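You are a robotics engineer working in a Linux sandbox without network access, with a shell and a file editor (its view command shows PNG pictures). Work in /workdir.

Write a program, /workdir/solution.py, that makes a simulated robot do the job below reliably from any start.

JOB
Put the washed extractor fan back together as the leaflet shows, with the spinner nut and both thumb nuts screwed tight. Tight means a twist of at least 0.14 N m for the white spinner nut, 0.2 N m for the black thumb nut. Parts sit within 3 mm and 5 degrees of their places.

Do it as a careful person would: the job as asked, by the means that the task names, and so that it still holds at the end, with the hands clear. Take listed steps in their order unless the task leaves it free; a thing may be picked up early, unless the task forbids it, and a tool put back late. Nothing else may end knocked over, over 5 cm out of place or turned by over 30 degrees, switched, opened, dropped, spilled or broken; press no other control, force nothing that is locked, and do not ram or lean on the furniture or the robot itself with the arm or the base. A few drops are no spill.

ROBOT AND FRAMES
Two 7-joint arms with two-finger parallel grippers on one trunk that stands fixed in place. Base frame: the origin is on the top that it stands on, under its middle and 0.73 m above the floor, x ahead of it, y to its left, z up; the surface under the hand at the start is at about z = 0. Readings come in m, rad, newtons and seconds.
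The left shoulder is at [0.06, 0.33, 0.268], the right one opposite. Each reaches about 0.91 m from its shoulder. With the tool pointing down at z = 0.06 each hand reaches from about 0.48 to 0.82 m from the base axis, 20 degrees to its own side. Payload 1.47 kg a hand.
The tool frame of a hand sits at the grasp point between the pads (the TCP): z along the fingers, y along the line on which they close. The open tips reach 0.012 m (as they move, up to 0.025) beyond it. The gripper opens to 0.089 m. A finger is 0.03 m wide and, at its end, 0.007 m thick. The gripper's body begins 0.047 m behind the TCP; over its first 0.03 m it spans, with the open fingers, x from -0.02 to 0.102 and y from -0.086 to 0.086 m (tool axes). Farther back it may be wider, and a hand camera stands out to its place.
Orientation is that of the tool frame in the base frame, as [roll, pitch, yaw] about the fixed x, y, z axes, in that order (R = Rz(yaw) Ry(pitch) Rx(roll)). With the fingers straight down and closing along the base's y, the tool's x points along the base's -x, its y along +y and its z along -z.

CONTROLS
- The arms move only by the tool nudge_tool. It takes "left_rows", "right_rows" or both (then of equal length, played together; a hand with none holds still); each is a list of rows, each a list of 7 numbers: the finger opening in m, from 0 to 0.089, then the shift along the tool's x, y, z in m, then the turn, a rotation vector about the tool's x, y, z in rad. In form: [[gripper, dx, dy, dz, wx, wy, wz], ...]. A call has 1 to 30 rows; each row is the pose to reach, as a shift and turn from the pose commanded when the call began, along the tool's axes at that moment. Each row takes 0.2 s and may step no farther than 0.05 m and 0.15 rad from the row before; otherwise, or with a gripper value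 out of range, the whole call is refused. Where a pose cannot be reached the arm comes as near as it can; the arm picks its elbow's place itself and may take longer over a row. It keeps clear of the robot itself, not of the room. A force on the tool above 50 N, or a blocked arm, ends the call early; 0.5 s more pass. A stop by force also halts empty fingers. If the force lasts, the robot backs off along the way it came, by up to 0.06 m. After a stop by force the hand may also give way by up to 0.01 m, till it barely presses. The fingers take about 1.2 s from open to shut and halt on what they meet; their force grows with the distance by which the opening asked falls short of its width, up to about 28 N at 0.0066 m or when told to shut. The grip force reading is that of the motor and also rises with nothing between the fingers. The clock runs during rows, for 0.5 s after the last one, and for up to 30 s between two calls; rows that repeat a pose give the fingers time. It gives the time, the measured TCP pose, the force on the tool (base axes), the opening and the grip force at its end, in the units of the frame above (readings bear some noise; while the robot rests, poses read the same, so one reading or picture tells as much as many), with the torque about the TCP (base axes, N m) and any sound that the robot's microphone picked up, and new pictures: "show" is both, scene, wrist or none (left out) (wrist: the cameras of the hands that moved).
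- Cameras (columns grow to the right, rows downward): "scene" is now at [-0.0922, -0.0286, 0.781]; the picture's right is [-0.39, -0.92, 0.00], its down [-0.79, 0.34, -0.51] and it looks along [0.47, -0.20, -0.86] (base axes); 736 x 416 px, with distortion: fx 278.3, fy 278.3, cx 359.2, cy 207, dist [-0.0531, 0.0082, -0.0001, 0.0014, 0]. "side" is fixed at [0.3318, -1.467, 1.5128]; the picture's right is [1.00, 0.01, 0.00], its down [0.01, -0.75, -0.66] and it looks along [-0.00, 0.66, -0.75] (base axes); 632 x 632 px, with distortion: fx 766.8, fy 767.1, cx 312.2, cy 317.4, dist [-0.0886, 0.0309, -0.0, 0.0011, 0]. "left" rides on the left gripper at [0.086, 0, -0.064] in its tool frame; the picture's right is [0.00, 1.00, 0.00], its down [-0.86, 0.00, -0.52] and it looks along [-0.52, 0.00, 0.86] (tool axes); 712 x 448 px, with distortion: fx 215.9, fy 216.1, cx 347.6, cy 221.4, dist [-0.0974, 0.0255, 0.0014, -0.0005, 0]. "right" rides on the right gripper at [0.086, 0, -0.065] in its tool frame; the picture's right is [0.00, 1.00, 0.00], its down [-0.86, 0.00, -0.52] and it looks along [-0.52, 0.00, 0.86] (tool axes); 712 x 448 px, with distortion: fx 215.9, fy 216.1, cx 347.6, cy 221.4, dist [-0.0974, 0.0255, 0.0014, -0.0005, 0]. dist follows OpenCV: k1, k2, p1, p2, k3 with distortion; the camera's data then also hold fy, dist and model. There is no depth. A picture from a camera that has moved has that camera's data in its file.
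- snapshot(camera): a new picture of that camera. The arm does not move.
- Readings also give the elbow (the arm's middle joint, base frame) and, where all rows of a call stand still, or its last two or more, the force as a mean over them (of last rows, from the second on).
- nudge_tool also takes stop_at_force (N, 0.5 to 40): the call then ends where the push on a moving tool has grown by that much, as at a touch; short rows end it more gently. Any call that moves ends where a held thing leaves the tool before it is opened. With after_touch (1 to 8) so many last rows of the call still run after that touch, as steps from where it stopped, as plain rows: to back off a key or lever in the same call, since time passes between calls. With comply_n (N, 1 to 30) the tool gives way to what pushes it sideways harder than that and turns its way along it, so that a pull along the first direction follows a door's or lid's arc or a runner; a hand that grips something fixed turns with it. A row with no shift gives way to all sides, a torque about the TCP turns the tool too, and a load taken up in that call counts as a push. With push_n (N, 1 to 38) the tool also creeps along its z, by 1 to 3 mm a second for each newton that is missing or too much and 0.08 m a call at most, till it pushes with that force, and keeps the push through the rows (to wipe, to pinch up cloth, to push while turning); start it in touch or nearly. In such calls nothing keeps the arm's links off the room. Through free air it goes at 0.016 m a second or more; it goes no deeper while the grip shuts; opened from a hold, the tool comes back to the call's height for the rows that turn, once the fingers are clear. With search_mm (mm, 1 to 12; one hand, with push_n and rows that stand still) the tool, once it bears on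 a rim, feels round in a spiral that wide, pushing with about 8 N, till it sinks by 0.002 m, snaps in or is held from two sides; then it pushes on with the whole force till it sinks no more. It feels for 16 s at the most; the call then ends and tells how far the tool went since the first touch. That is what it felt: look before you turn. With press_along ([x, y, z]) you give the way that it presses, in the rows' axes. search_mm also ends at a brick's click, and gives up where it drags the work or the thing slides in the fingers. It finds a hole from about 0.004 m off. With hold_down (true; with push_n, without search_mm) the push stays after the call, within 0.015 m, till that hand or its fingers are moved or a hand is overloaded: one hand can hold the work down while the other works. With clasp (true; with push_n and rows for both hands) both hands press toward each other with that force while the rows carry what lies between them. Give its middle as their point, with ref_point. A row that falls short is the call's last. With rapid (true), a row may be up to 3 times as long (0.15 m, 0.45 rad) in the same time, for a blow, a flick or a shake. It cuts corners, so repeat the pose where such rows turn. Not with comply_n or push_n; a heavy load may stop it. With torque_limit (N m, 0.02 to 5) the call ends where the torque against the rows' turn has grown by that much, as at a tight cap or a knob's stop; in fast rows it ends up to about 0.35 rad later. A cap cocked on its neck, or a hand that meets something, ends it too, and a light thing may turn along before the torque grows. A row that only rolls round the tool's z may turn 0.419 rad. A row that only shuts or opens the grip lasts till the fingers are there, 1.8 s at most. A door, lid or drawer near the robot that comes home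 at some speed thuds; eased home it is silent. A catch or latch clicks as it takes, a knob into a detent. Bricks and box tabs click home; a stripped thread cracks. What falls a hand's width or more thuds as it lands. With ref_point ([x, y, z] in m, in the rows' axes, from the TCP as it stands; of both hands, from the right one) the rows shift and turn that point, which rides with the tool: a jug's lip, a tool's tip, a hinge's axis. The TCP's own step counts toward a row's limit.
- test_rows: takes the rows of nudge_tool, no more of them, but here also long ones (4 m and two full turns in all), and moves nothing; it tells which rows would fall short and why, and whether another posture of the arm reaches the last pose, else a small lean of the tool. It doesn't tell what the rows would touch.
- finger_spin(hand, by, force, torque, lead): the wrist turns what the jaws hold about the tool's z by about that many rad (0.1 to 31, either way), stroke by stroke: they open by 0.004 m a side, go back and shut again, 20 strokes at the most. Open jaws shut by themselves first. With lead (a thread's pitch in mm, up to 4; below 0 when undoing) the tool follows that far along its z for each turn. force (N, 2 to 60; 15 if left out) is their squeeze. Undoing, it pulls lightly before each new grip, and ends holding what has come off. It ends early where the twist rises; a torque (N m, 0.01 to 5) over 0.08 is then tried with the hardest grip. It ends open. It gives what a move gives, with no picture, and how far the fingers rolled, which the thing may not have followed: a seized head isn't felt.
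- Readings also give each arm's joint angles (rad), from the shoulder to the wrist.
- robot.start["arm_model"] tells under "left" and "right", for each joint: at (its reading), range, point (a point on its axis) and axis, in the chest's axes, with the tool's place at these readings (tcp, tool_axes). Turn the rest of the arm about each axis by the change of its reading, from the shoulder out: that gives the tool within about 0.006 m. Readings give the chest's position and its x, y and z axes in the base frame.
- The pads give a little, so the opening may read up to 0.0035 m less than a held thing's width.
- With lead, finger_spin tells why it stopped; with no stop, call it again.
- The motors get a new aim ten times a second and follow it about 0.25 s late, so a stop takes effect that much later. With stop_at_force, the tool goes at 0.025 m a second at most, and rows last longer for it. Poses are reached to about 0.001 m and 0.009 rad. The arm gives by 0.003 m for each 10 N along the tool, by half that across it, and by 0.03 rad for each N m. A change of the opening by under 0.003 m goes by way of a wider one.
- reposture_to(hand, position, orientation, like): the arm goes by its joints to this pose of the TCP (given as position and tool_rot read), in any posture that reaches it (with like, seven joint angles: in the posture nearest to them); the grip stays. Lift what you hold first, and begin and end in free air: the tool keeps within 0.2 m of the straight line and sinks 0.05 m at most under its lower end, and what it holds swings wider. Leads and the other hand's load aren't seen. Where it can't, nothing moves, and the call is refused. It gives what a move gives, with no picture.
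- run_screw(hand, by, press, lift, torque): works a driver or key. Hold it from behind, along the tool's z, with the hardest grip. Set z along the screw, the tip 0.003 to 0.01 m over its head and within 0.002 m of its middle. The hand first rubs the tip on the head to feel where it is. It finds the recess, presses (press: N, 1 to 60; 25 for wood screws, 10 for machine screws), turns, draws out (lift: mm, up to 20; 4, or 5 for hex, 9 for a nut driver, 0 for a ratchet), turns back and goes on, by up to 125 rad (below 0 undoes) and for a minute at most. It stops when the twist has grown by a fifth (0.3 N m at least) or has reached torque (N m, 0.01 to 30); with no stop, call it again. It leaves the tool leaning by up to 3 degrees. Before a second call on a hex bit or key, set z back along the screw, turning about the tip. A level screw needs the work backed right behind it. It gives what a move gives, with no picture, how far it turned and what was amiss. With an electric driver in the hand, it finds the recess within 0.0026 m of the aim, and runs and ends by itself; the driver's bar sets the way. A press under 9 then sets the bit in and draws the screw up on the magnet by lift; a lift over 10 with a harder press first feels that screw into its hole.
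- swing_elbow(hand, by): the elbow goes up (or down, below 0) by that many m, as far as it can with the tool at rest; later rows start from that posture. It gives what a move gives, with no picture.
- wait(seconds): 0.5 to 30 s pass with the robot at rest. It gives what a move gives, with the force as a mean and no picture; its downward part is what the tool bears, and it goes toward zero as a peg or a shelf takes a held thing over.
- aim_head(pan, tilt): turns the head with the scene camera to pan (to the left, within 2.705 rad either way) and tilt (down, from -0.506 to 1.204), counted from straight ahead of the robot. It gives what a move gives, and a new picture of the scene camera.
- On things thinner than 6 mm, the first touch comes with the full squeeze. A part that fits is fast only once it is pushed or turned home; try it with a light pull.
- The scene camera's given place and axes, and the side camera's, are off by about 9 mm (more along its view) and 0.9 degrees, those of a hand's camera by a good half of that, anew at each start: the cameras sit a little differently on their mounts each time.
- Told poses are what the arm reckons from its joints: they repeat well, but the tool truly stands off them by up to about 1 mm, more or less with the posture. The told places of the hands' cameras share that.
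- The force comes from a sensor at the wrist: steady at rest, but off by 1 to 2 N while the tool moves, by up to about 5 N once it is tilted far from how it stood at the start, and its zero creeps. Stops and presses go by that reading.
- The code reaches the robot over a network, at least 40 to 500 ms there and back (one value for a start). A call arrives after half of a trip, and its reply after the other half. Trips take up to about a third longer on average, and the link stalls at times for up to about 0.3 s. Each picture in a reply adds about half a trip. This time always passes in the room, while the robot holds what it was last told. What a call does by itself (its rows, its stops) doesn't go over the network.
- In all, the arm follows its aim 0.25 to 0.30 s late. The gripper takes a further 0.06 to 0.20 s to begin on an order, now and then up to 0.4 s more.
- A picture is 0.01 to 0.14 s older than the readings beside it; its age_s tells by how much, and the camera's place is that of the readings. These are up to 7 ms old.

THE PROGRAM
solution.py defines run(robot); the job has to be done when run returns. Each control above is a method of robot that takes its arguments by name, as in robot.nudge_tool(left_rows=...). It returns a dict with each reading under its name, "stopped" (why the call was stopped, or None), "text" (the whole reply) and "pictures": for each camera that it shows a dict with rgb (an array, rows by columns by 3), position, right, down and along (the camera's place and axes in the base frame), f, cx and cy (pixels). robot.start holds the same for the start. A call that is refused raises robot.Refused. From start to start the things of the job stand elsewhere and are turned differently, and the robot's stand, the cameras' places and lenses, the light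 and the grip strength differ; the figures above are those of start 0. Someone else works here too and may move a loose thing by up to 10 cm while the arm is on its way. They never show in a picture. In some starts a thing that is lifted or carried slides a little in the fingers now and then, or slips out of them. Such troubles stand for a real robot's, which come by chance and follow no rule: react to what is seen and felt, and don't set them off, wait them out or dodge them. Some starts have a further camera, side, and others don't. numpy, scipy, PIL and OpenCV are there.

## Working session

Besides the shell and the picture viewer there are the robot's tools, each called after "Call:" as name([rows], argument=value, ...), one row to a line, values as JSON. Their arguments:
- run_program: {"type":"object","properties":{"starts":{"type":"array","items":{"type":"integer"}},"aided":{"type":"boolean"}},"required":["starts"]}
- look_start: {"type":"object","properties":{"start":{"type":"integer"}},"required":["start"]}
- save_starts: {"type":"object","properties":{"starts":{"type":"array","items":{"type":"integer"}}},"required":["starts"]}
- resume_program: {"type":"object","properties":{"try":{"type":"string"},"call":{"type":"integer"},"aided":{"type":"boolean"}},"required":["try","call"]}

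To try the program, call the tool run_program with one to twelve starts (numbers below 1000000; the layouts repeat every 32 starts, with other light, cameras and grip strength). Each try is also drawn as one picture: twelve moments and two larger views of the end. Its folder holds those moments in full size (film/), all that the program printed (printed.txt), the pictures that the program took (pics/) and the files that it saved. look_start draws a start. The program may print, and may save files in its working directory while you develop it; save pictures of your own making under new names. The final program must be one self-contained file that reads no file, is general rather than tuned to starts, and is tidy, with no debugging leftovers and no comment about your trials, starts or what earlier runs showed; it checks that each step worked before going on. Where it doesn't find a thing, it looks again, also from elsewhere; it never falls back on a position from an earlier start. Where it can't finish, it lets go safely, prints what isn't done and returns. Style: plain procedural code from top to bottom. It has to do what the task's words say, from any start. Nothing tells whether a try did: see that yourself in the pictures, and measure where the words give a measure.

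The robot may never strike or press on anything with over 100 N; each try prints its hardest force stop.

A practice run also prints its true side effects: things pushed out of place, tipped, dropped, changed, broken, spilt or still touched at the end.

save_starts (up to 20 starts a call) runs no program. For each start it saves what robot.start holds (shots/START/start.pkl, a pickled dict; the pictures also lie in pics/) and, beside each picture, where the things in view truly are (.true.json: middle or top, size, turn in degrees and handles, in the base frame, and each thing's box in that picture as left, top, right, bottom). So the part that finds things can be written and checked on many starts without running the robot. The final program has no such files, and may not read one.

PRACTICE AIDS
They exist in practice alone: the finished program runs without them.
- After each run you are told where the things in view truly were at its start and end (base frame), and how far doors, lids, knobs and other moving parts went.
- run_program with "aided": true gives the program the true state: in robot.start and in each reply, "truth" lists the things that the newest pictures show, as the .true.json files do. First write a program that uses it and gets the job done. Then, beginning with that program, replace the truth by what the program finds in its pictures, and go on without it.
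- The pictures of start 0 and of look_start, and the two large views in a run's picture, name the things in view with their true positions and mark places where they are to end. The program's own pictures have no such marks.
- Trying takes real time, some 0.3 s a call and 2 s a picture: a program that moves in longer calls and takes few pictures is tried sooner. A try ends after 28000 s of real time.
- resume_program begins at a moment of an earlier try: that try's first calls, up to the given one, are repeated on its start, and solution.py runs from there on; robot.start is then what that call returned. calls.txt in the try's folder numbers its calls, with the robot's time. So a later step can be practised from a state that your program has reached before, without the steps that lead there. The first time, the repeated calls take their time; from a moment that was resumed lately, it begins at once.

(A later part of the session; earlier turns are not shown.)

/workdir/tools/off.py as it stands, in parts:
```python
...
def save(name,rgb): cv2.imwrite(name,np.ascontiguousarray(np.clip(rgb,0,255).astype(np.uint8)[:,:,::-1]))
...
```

```bash
cd /workdir && cat src/60_fit.py
```

```text
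# ------------------------------------------------------------------- fitting

def track(view, part=None, pose=None):
    """Fits the fan, as far as a part does not hide it, to a view; tells whether it is where it was."""
    outline = FAN.outline
    if part:
        outline = outline[~hidden_by(part, pose, camera_of(view)[:3, 3], apply(FAN.pose, outline[:, :3]))]
    seen, share = refine([view], outline, FAN.pose)
    dbg("  track", mm(seen), round(share, 2), len(outline), "truth", tr("frame"))
    there = share > (0.25 if apart(seen, FAN.pose) < 0.002 else 0.4)
    if there:
        FAN.pose = seen
    return there


def seek_fan(robot, part, held, seat):
    """Looks for the fan from high up, where it has been moved."""
    hand = part.hand
    for x, y in ((0.0, -0.12), (-0.05, 0.0), (0.05, -0.2)):
        go(robot, hand, upright(*FAN.pose[:2, 3] + [x, y], 0.24, yaw_of(seat)) @ np.linalg.inv(held))
        view = look(robot, hand)
        yaws = yaw_of(FAN.pose) + np.arange(-0.6, 0.6, 0.03)
        old, FAN.pose = FAN.pose, search([view], FAN.outline[::2], FAN.pose[:2, 3], 0.13, 0.0, yaws)[0][1]
        if track(view, part, view["tool"] @ held):
            return
        FAN.pose = old
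    raise Trouble("the fan is not to be found")


def slat_in_hand(view, held):
    """How a slat lies in the fingers, by its sides and by where its cream colour ends."""
    view = {**view, "gap": 0.012}   # its far part shows between the fingers
    pose = refine([view], SLAT_SIDES, view["tool"] @ held, (0, 0.003, 0, 0, 0, 0), (6, 3))[0]
    pose = refine([view], SLAT_SIDES, pose, (0, 0.003, 0, 0, 0, 0.003), (3, 2))[0]
    xs = np.arange(0.068, 0.108, 0.00025)
    colours = sample(view["image"], project(view, apply(pose, grid(xs, [-0.001, 0, 0.001], [TAB_TOP])))[None])
    colours = colours.reshape(3, -1, 3).mean(0)
    steps = np.convolve(colours @ CREAM / (colours.mean(1) + 60), np.repeat([-1, 1], 14), "valid") / 14
    steps[maximum_filter1d(steps, 29) > 0.25] = 0   # so great a step is the edge of something blue behind it
    pose = pose @ shift(xs[steps.argmax() + 14] - 0.088)
    dbg("  in hand", mm6(np.linalg.inv(view["tool"] @ held) @ pose), 0, "step", round(steps.max(), 3), "nominal", mm(view["tool"] @ held), "truth", tr("slat", pose))
    return np.linalg.inv(view["tool"]) @ pose if steps.max() > 0.05 else held


def in_hand(view, part, held):
    """How the part really lies in the fingers."""
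    if part.name == "slat":
        return slat_in_hand(view, held)
    pivot = np.linalg.inv(held) @ shift(z=TIP - 0.005)
    least = find_edges(view, part.gripped, view["tool"] @ held, 2)["seen"]
    swings = [(0, 0)]
    if part.play[4]:
        swings += [(roll, pitch) for roll in {0, 4 * part.play[3]} for pitch in np.arange(-0.15, 0.16, 0.05)]
    fits = []
    for roll, pitch in swings:
        for x in np.arange(-0.012, 0.0121, 0.003):
            start = view["tool"] @ held @ pivot @ shift(x) @ turn(roll, pitch) @ np.linalg.inv(pivot)
            pose, share = refine([view], part.gripped, start, part.play, (6, 3, 1.5, 1.5), pivot, least)
            slid = as_step(np.linalg.inv(view["tool"] @ held @ pivot) @ pose @ pivot)
            fits.append((share - 6 * np.linalg.norm(slid[:3]) - 0.8 * abs(slid[4]), share, slid))
        merit, share, slid = max(fits, key=lambda fit: fit[0])
        if merit > 0.7 and np.linalg.norm(slid[:3]) < 0.003 and abs(slid[4]) < 0.03:
            break
    dbg("  in hand", mm6(from_step(slid)), round(share, 2), "nominal", mm(view["tool"] @ held), "truth", tr(part.name, view["tool"] @ held), "gap", gap_of(part.hand))
    if part.turns > 2 and abs(slid[0]) < 0.004:   # the fingers hide too much of a round part to trust a small slide
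        slid[0] *= 0.3
    return held @ pivot @ from_step(slid) @ np.linalg.inv(pivot) if share > 0.45 else held


def bring_over(robot, part, seat):
    """Carries a part to above its seat and has a look at both."""
    arm = ARM[part.hand]
    aside = shift(y=-np.copysign(1, seat[1, 3]) * part.aside, z=part.entry + 0.018 + abs(part.aside) / 3)
    for _ in range(3):
        go(robot, part.hand, FAN.pose @ aside @ seat @ np.linalg.inv(arm["held"]))
        expect_held(part)
        view = look(robot, part.hand)
        arm["held"] = in_hand(view, part, arm["held"])
        if track(view, part, view["tool"] @ arm["held"]):
            return
        seek_fan(robot, part, arm["held"], seat)
    raise Trouble("the fan does not stay put")


def settle(robot, hand, tool, points):
    """Works the tool to a pose as closely as the joints allow, judged at the given points of it."""
    play(robot, hand, line(ARM[hand]["aim"], tool, 0.015))
    for _ in range(2):
        if np.linalg.norm((apply(tool, points) - apply(tool_of(hand), points))[:, :2], axis=1).max() < 0.0008:
            break
        play(robot, hand, [ARM[hand]["aim"] @ from_step(0.6 * as_step(np.linalg.inv(tool_of(hand)) @ tool))])


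def lower_into(robot, part, seat):
    """Lowers a part, feeling for the way where it catches; tells whether it came near enough to its seat."""
    hand, held = part.hand, ARM[part.hand]["held"]
    home = part.thread + 0.002

    def above():
        return (tool_of(hand) @ held)[2, 3] - seat[2, 3]

    def descend(force):
        feel_to(robot, hand, shift(z=-above() - 0.002) @ ARM[hand]["aim"], force)
        dbg("  lowered", round(above() * 1000, 1), status(hand))
        expect_held(part)

    def press(rows, **options):
        down = [float(v) for v in -ARM[hand]["aim"][2, :3]]
        play(robot, hand, [ARM[hand]["aim"]] * rows, press_along=down, **options)
        dbg("  searched" if "search_mm" in options else "  pushed", round(above() * 1000, 1), status(hand))
        expect_held(part)

    settle(robot, hand, shift(z=part.entry + 0.008) @ seat @ np.linalg.inv(held),
           apply(held, np.outer([1, -1], part.end)))
    descend(3.0)
    unsure = part.name == "slat" and not ARM[hand]["gauged"]   # one that has slid down may be home already
    for spiral in (None,) if unsure else (2.0, 3.5, None):
        before = np.inf
        while home < above() < before - 0.0015:
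            before = above()
            press(6, push_n=4)
            if home + 0.006 < above() < before - 0.0015:
                descend(5.0)
        if above() <= max(home, 0.0025 if part.name == "slat" else 0.004):
            return True
        if spiral:
            press(3, push_n=6, search_mm=spiral)
    return False


def start_thread(robot, part, seat):
    """Gives a nut its first turn and tries it with a light pull; gives the TCP's place for spinning it."""
    hand, held = part.hand, ARM[part.hand]["held"]
    axis = shift(*(seat[:2, 3] + (tool_of(hand) @ held)[:2, 3]) / 2)
    play(robot, hand, [axis @ turn(z=-0.125 * k) @ np.linalg.inv(axis) @ ARM[hand]["aim"] for k in range(1, 17)],
         push_n=3)
    dbg("  turned", mm(tool_of(hand) @ held), status(hand))
    caught = feel_to(robot, hand, shift(z=0.004) @ ARM[hand]["aim"], 2.5)
    dbg("  pulled", mm(tool_of(hand) @ held), status(hand))
    if not caught or (tool_of(hand) @ held)[2, 3] < seat[2, 3] + 0.0015:   # upside down, a thumb nut slides right home
        raise Trouble(f"the {part.name} has not caught its thread")
    return np.r_[axis[:2, 3], seat[2, 3] + part.spin_at + TIP]


def wind_back(robot, part, place, heading):
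    """Lets go of a nut and rolls back toward a heading, with the fingers too close for the bar's grips to meet them."""
    hand = part.hand
    grip(robot, hand, part.width + 0.0065)
    way = twist_of(hand, ARM[hand]["aim"]) - twist_of(hand, upright(*place, heading))
    roll(robot, hand, np.clip(way, -STROKE, STROKE))
    settle(robot, hand, pointing_down(*place, yaw_of(ARM[hand]["aim"])), np.zeros((1, 3)))


def screw_down(robot, part, place):
    """Runs a started nut down with a light grip and tightens it till the twist has twice risen to the torque.

    Tells how far it was run down.
    """
    hand = part.hand
    turned, snug, tight = 0.0, False, 0
    if NOSPIN and part.name == "thumb nut": return 99   # DEV
    for _ in range(40):
        if snug:
            wind_back(robot, part, place, yaw_of(FAN.pose) + 0.5)
            LAST.update(robot.finger_spin(hand=hand, by=1.0, force=15, torque=part.torque, lead=0.01))
            ARM[hand].update(aim=tool_of(hand), gap=gap_of(hand))
            dbg("  spun", status(hand), went())
            snug = "rose to the torque" in str(LAST["stopped"])
            tight = tight + 1 if snug else 0
            if tight == 2:
                return turned
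        else:
            wind_back(robot, part, place, bearing(hand, place)[0] + STROKE / 2)
            dbg("  back", status(hand))
            grip(robot, hand, part.width - 0.0035)
            dbg("  grip", status(hand))
            before = twist_of(hand, tool_of(hand))
            stop = roll(robot, hand, min(before + STROKE / 2, STROKE), torque_limit=0.07)
            turned += before - twist_of(hand, tool_of(hand))
            dbg("  stroke", round(turned, 2), status(hand), went()[:150])
            snug = stop is not None or turned > 42
    raise Stuck(f"the {part.name} does not come tight")


def heights_over_seat(view, part, place):
    """How high over its seat a view shows a part (a slat at both ends), and how clearly."""
    leeway, points = (0.0005, 0.0003, 0.01, 0.03, 0.03, 0.003), np.zeros((1, 3))
    if part.name == "slat":
        leeway, points = (0, 0, 0.01, 0, 0.1, 0), np.outer([1, -1], part.end)
    elif part.turns > 2:
        leeway = (0, 0, 0.01, 0, 0, 0)
    least = find_edges(view, part.outline, place, 2)["seen"]
    fits = [refine([view], part.outline, shift(z=z) @ place, leeway, least=least) for z in (0.0, 0.007, 0.014)]
    pose, share = max(fits, key=lambda fit: fit[1] - 20 * abs(fit[0][2, 3] - place[2, 3]))
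    dbg("  check", np.round((apply(pose, points)[:, 2] - place[2, 3]) * 1000, 1), [(round((p[2, 3] - place[2, 3]) * 1000, 1), round(s, 2)) for p, s in fits], "truth", tr(part.name, pose))
    return (apply(pose, points)[:, 2] - place[2, 3]) * (share > 0.4), share


def check_seat(robot, part, seat):
    """Draws the hand back from a part that it has let go, and tells how high over its seat that lies."""
    hand = part.hand
    over = lifted(ARM[hand]["aim"], max(tool_of(hand)[2, 3] + 0.04, 0.13))
    looks = []
    for aside in (-0.06, 0.06) if part.name == "slat" else (0.0,):
        go(robot, hand, shift(x=aside) @ over, height=over[2, 3])
        view = look(robot, hand)
        there = part.name == "panel" or track(view, part, FAN.pose @ seat)
        looks.append(heights_over_seat(view, part, FAN.pose @ seat))
    heights, shares = zip(*looks)
    if part.name == "slat" and there and max(shares) < 0.3:
        raise Stuck("a slat has left its slots")
    return max(heights, key=max)


def note_fitted(part, seat):
    """Adds a part to the fan's bulk and, if it lies on top, to the outline by which the fan is tracked."""
    if part.name == "oil trap":
        FAN.pocket_top = seat[2, 3] + part.size[2]
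    if seat[2, 3] >= RIM_TOP:
        covered = hidden_by(part, seat, apply(seat, [0, 0, 9.0]), FAN.outline[:, :3] * [1, 1, 0])
        added = placed(part.outline[::2 if part.name == "slat" else 1], *seat[:3, 3], yaw_of(seat))
        FAN.outline, FAN.top = np.vstack([FAN.outline[~covered], added]), 0.118


def gauge_slat(robot, hand):
    """Rests the held slat on the panel's margin to feel how far it has slid out of the fingers."""
    held = ARM[hand]["held"]
    margin = FAN.pose @ upright(0.1, 0, RIM_TOP + PLATE_TOP, -np.pi / 2)
    go(robot, hand, shift(z=0.025) @ margin @ np.linalg.inv(held))
    feel_to(robot, hand, shift(z=-0.008) @ margin @ np.linalg.inv(held), 3.0)
    pose = tool_of(hand) @ held
    ARM[hand].update(gauged=True, held=np.linalg.inv(tool_of(hand)) @ shift(z=margin[2, 3] - pose[2, 3]) @ pose)
    dbg("  gauged", round((margin[2, 3] - pose[2, 3]) * 1000, 1), status(hand))


def fit(robot, part, seat, may_retake):
    """Fits the held part and lets go; one that then shows too high is taken again. Tells whether it is in place."""
    bring_over(robot, part, seat)
    place = FAN.pose @ seat
    lowered = lower_into(robot, part, place)
    if part.thread:
        turned = screw_down(robot, part, start_thread(robot, part, place))
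        if check_seat(robot, part, seat).max() > 0.003 and turned < 20:
            raise Stuck(f"the {part.name} has jammed above its seat")
        return True
    if not lowered:
        raise Trouble(f"the {part.name} does not go into its place")
    grip(robot, part.hand, part.release)
    heights = check_seat(robot, part, seat)
    if FORCE and FORCE[0] == "retake " + part.name: heights = np.array([0.0041, -0.0041]); FORCE.pop(0)   # DEV
    if heights.max() < 0.004:
        return True
    if not may_retake:
        print(f"In doubt: the {part.name} felt home, but looks {heights.max() * 1000:.0f} mm high")
        return True
    place = shift(z=heights.mean()) @ FAN.pose @ seat
    hold = hold_of(part, *part.holds[0])
    go(robot, part.hand, backed_off(part, place @ hold, HOVER), part.opening)
    take(robot, part, place, hold)
    return False


def install(robot, name, seat):
    """Fetches a part and fits it at a seat that is given in the frame's axes."""
    _tag[0] = name   # DEV
    troubles = failures = retakes = 0
    for _ in range(24):
        part = held_part()
        try:
            dbg("INSTALL", name, troubles, part and part.hand)
            if part is None:
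                failures = 0
                fetch(robot, PARTS[name])
                if FORCE and FORCE[0][0] == "drop" and FORCE[0][1] == name: force_drop(robot, *FORCE.pop(0)[2:])   # DEV
            elif failures > 1 and (part.fallen or name != "slat") or badly_held(part):
                set_down(robot, part.hand)
            elif part.fallen:
                pass_to_left(robot, part)
            elif failures and name == "slat":
                failures = 0
                gauge_slat(robot, part.hand)
            elif fit(robot, part, seat, retakes < 2):
                HINTS[name].pop()
                return note_fitted(part, seat)
            else:
                retakes += 1
        except Trouble as trouble:
            print(f"{trouble}; trying again")
            dbg("TROUBLE", trouble, status(PARTS[name].hand))
            if "slipped" in str(trouble): dbg("  then", look(robot, PARTS[name].hand) and "", tr(name))   # DEV
            troubles += 1
            failures += 1
            if troubles == 10:
                break
    raise Stuck(f"the {name} is not in place")
```

```bash
cd /workdir && python3 - <<'E'
from PIL import Image, ImageDraw
import glob
ds=sorted(glob.glob('runs/041_start*'))
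W,H=712,448
for part in range(3):
    sheet=Image.new('RGB',(W*2,H*2))
    for k,d in enumerate(ds[part*4:part*4+4]):
        f=sorted(glob.glob(d+'/pics/*.png'))[-1]
        im=Image.open(f).convert('RGB'); ImageDraw.Draw(im).text((5,5),f,fill=(255,255,0))
        sheet.paste(im,((k%2)*W,(k//2)*H))
    sheet.save(f'/tmp/end_{part}.png')
sheet=Image.new('RGB',(4*400,3*330))
for k,d in enumerate(ds):
    f=sorted(glob.glob(d+'/film/11_*.png'))[0]
    im=Image.open(f).convert('RGB').crop((230,90,430,255)).resize((400,330),Image.LANCZOS); ImageDraw.Draw(im).text((5,5),d,fill=(255,255,0))
    sheet.paste(im,((k%4)*400,(k//4)*330))
sheet.save('/tmp/end_scene.png')
E
```

```text
(no output)
```

View /tmp/end_scene.png

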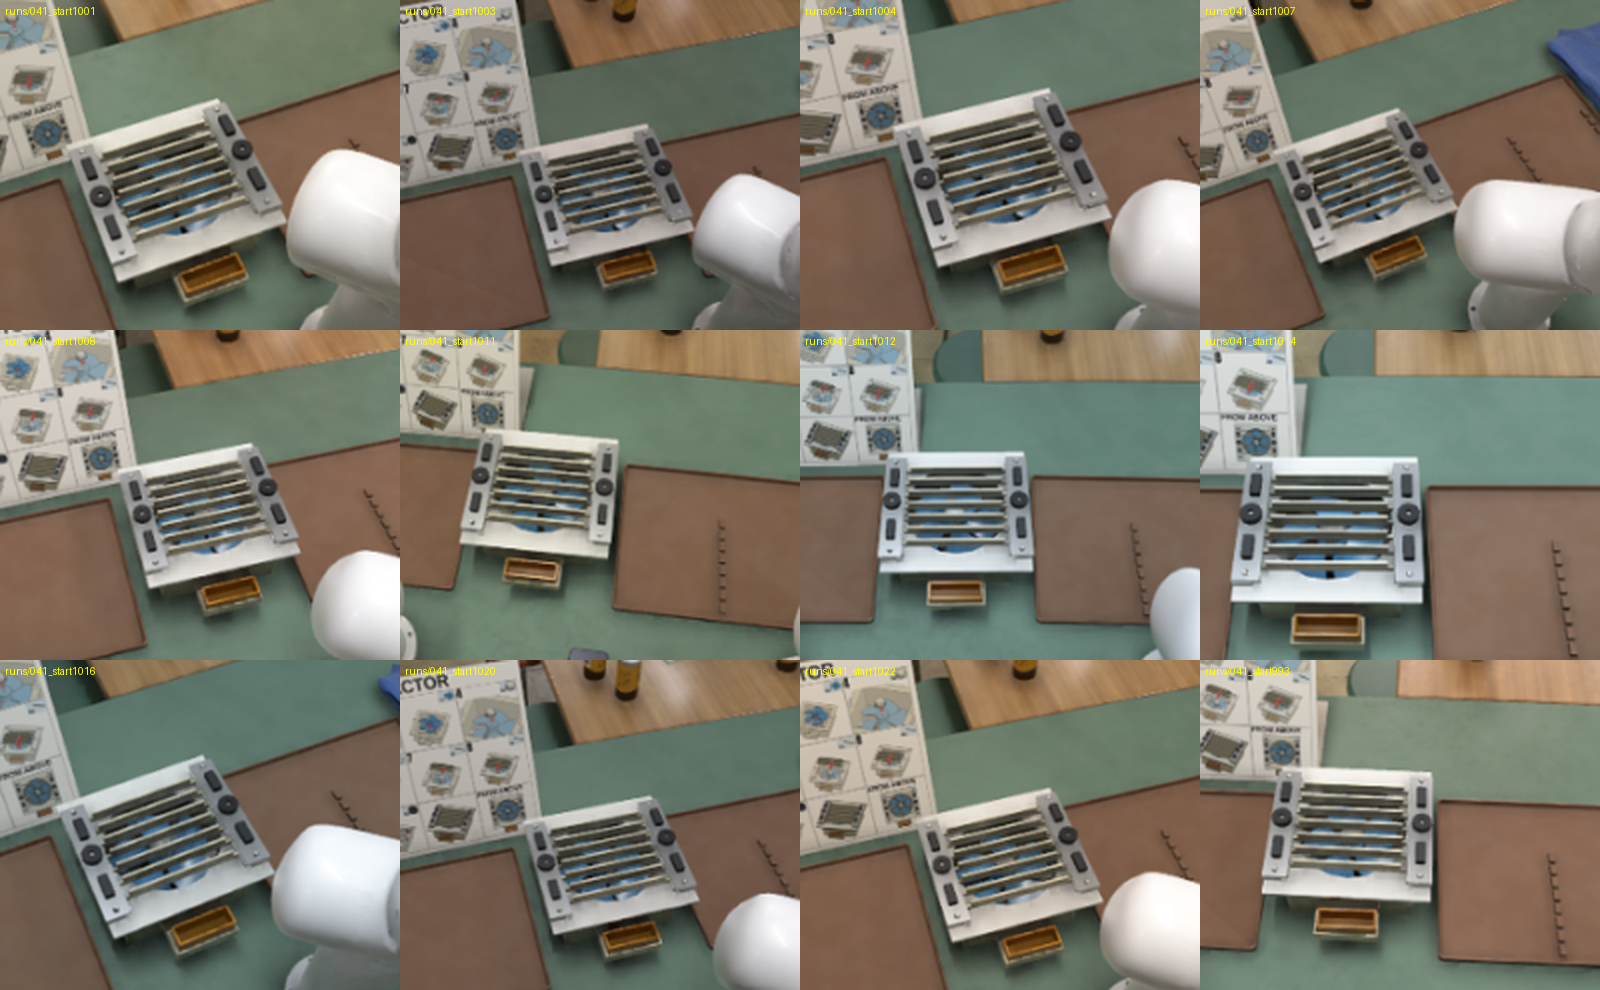

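View /tmp/end_2.png

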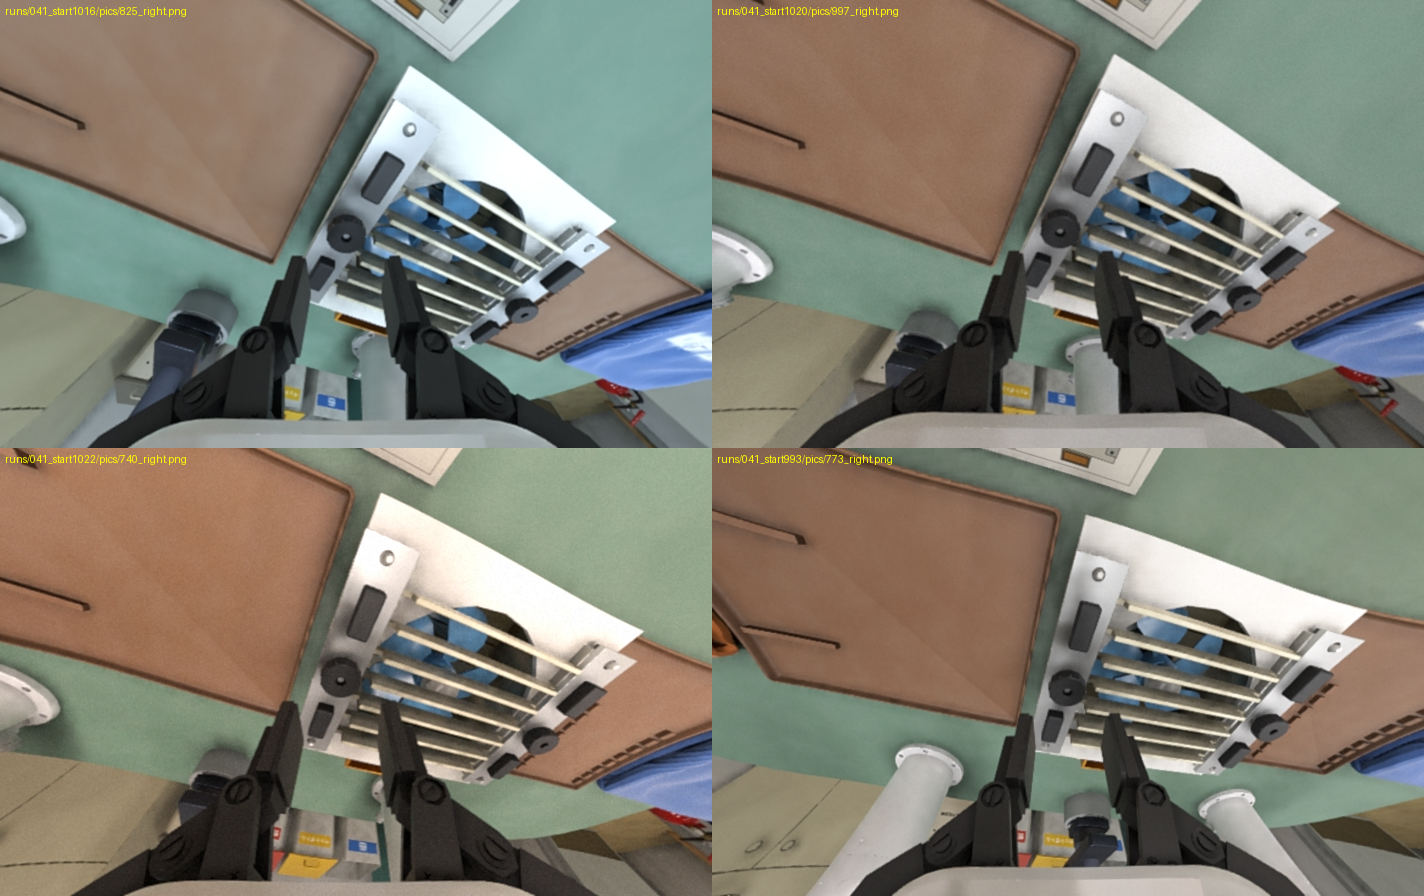

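```bash
cd /workdir && python3 - <<'E'
from PIL import Image, ImageDraw
import glob
d='runs/041_start1016'
ns=[631,634,638,652,656,664,670,685,689,697,703,718,722,730]
W,H=400,300
sheet=Image.new('RGB',(W*4,H*4))
for k,n in enumerate(ns):
    f=f'{d}/pics/{n}_right.png'
    im=Image.open(f).convert('RGB').crop((220,140,480,335)).resize((W,H),Image.LANCZOS); ImageDraw.Draw(im).text((5,5),str(n),fill=(255,255,0))
    sheet.paste(im,((k%4)*W,(k//4)*H))
sheet.save('/tmp/a.png')
E
sed -n 628,740p runs/041_start1016/calls.txt | awk '{printf "%s %s %s | ", $1,$2,$4} END{print ""}'
```

```text
628 1192.2 snapshot | 629 1196.5 nudge_tool | 630 1198.0 test_rows | 631 1200.1 nudge_tool | 632 1200.3 snapshot | 633 1201.5 nudge_tool | 634 1203.6 nudge_tool | 635 1205.2 nudge_tool | 636 1206.1 nudge_tool | 637 1208.4 nudge_tool | 638 1213.2 nudge_tool | 639 1215.5 nudge_tool | 640 1215.8 snapshot | 641 1217.3 nudge_tool | 642 1219.0 nudge_tool | 643 1223.0 nudge_tool | 644 1224.0 nudge_tool | 645 1228.3 nudge_tool | 646 1228.6 snapshot | 647 1230.0 nudge_tool | 648 1231.7 nudge_tool | 649 1235.7 nudge_tool | 650 1236.6 nudge_tool | 651 1241.5 nudge_tool | 652 1244.1 nudge_tool | 653 1245.7 reposture_to | 654 1247.7 nudge_tool | 655 1250.2 nudge_tool | 656 1251.3 nudge_tool | 657 1252.7 nudge_tool | 658 1254.8 nudge_tool | 659 1256.7 nudge_tool | 660 1256.9 snapshot | 661 1261.0 nudge_tool | 662 1262.8 test_rows | 663 1265.3 nudge_tool | 664 1265.5 snapshot | 665 1266.7 nudge_tool | 666 1268.8 nudge_tool | 667 1270.3 nudge_tool | 668 1271.3 nudge_tool | 669 1273.6 nudge_tool | 670 1278.4 nudge_tool | 671 1280.4 nudge_tool | 672 1280.6 snapshot | 673 1282.0 nudge_tool | 674 1283.5 nudge_tool | 675 1285.5 nudge_tool | 676 1289.4 nudge_tool | 677 1290.6 nudge_tool | 678 1291.7 nudge_tool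 | 679 1293.8 nudge_tool | 680 1294.8 nudge_tool | 681 1296.1 nudge_tool | 682 1298.8 nudge_tool | 683 1300.4 nudge_tool | 684 1302.5 nudge_tool | 685 1303.4 nudge_tool | 686 1304.9 nudge_tool | 687 1307.4 nudge_tool | 688 1309.0 nudge_tool | 689 1311.1 nudge_tool | 690 1312.1 nudge_tool | 691 1313.9 nudge_tool | 692 1316.4 nudge_tool | 693 1318.0 nudge_tool | 694 1320.1 nudge_tool | 695 1321.0 nudge_tool | 696 1322.9 nudge_tool | 697 1325.4 nudge_tool | 698 1326.9 nudge_tool | 699 1329.0 nudge_tool | 700 1330.0 nudge_tool | 701 1331.3 nudge_tool | 702 1334.4 nudge_tool | 703 1336.5 nudge_tool | 704 1338.6 nudge_tool | 705 1339.5 nudge_tool | 706 1340.5 nudge_tool | 707 1342.5 nudge_tool | 708 1345.1 nudge_tool | 709 1347.2 nudge_tool | 710 1349.3 nudge_tool | 711 1350.2 nudge_tool | 712 1351.6 nudge_tool | 713 1354.5 nudge_tool | 714 1356.2 nudge_tool | 715 1358.4 nudge_tool | 716 1359.3 nudge_tool | 717 1361.2 nudge_tool | 718 1364.5 nudge_tool | 719 1365.8 nudge_tool | 720 1368.0 nudge_tool | 721 1369.0 nudge_tool | 722 1370.8 nudge_tool | 723 1373.4 nudge_tool | 724 1374.9 nudge_tool | 725 1377.1 nudge_tool | 726 1378.1 nudge_tool | 727 1379.2 nudge_tool | 728 1382.2 nudge_tool | 729 1384.3 nudge_tool | 730 1386.4 nudge_tool | 731 1387.4 nudge_tool | 732 1389.2 nudge_tool | 733 1392.2 nudge_tool | 734 1393.7 nudge_tool | 735 1395.8 nudge_tool | 736 1396.8 nudge_tool | 737 1397.8 nudge_tool | 738 1398.7 nudge_tool | 739 1401.0 nudge_tool | 740 1404.3 nudge_tool | 
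```

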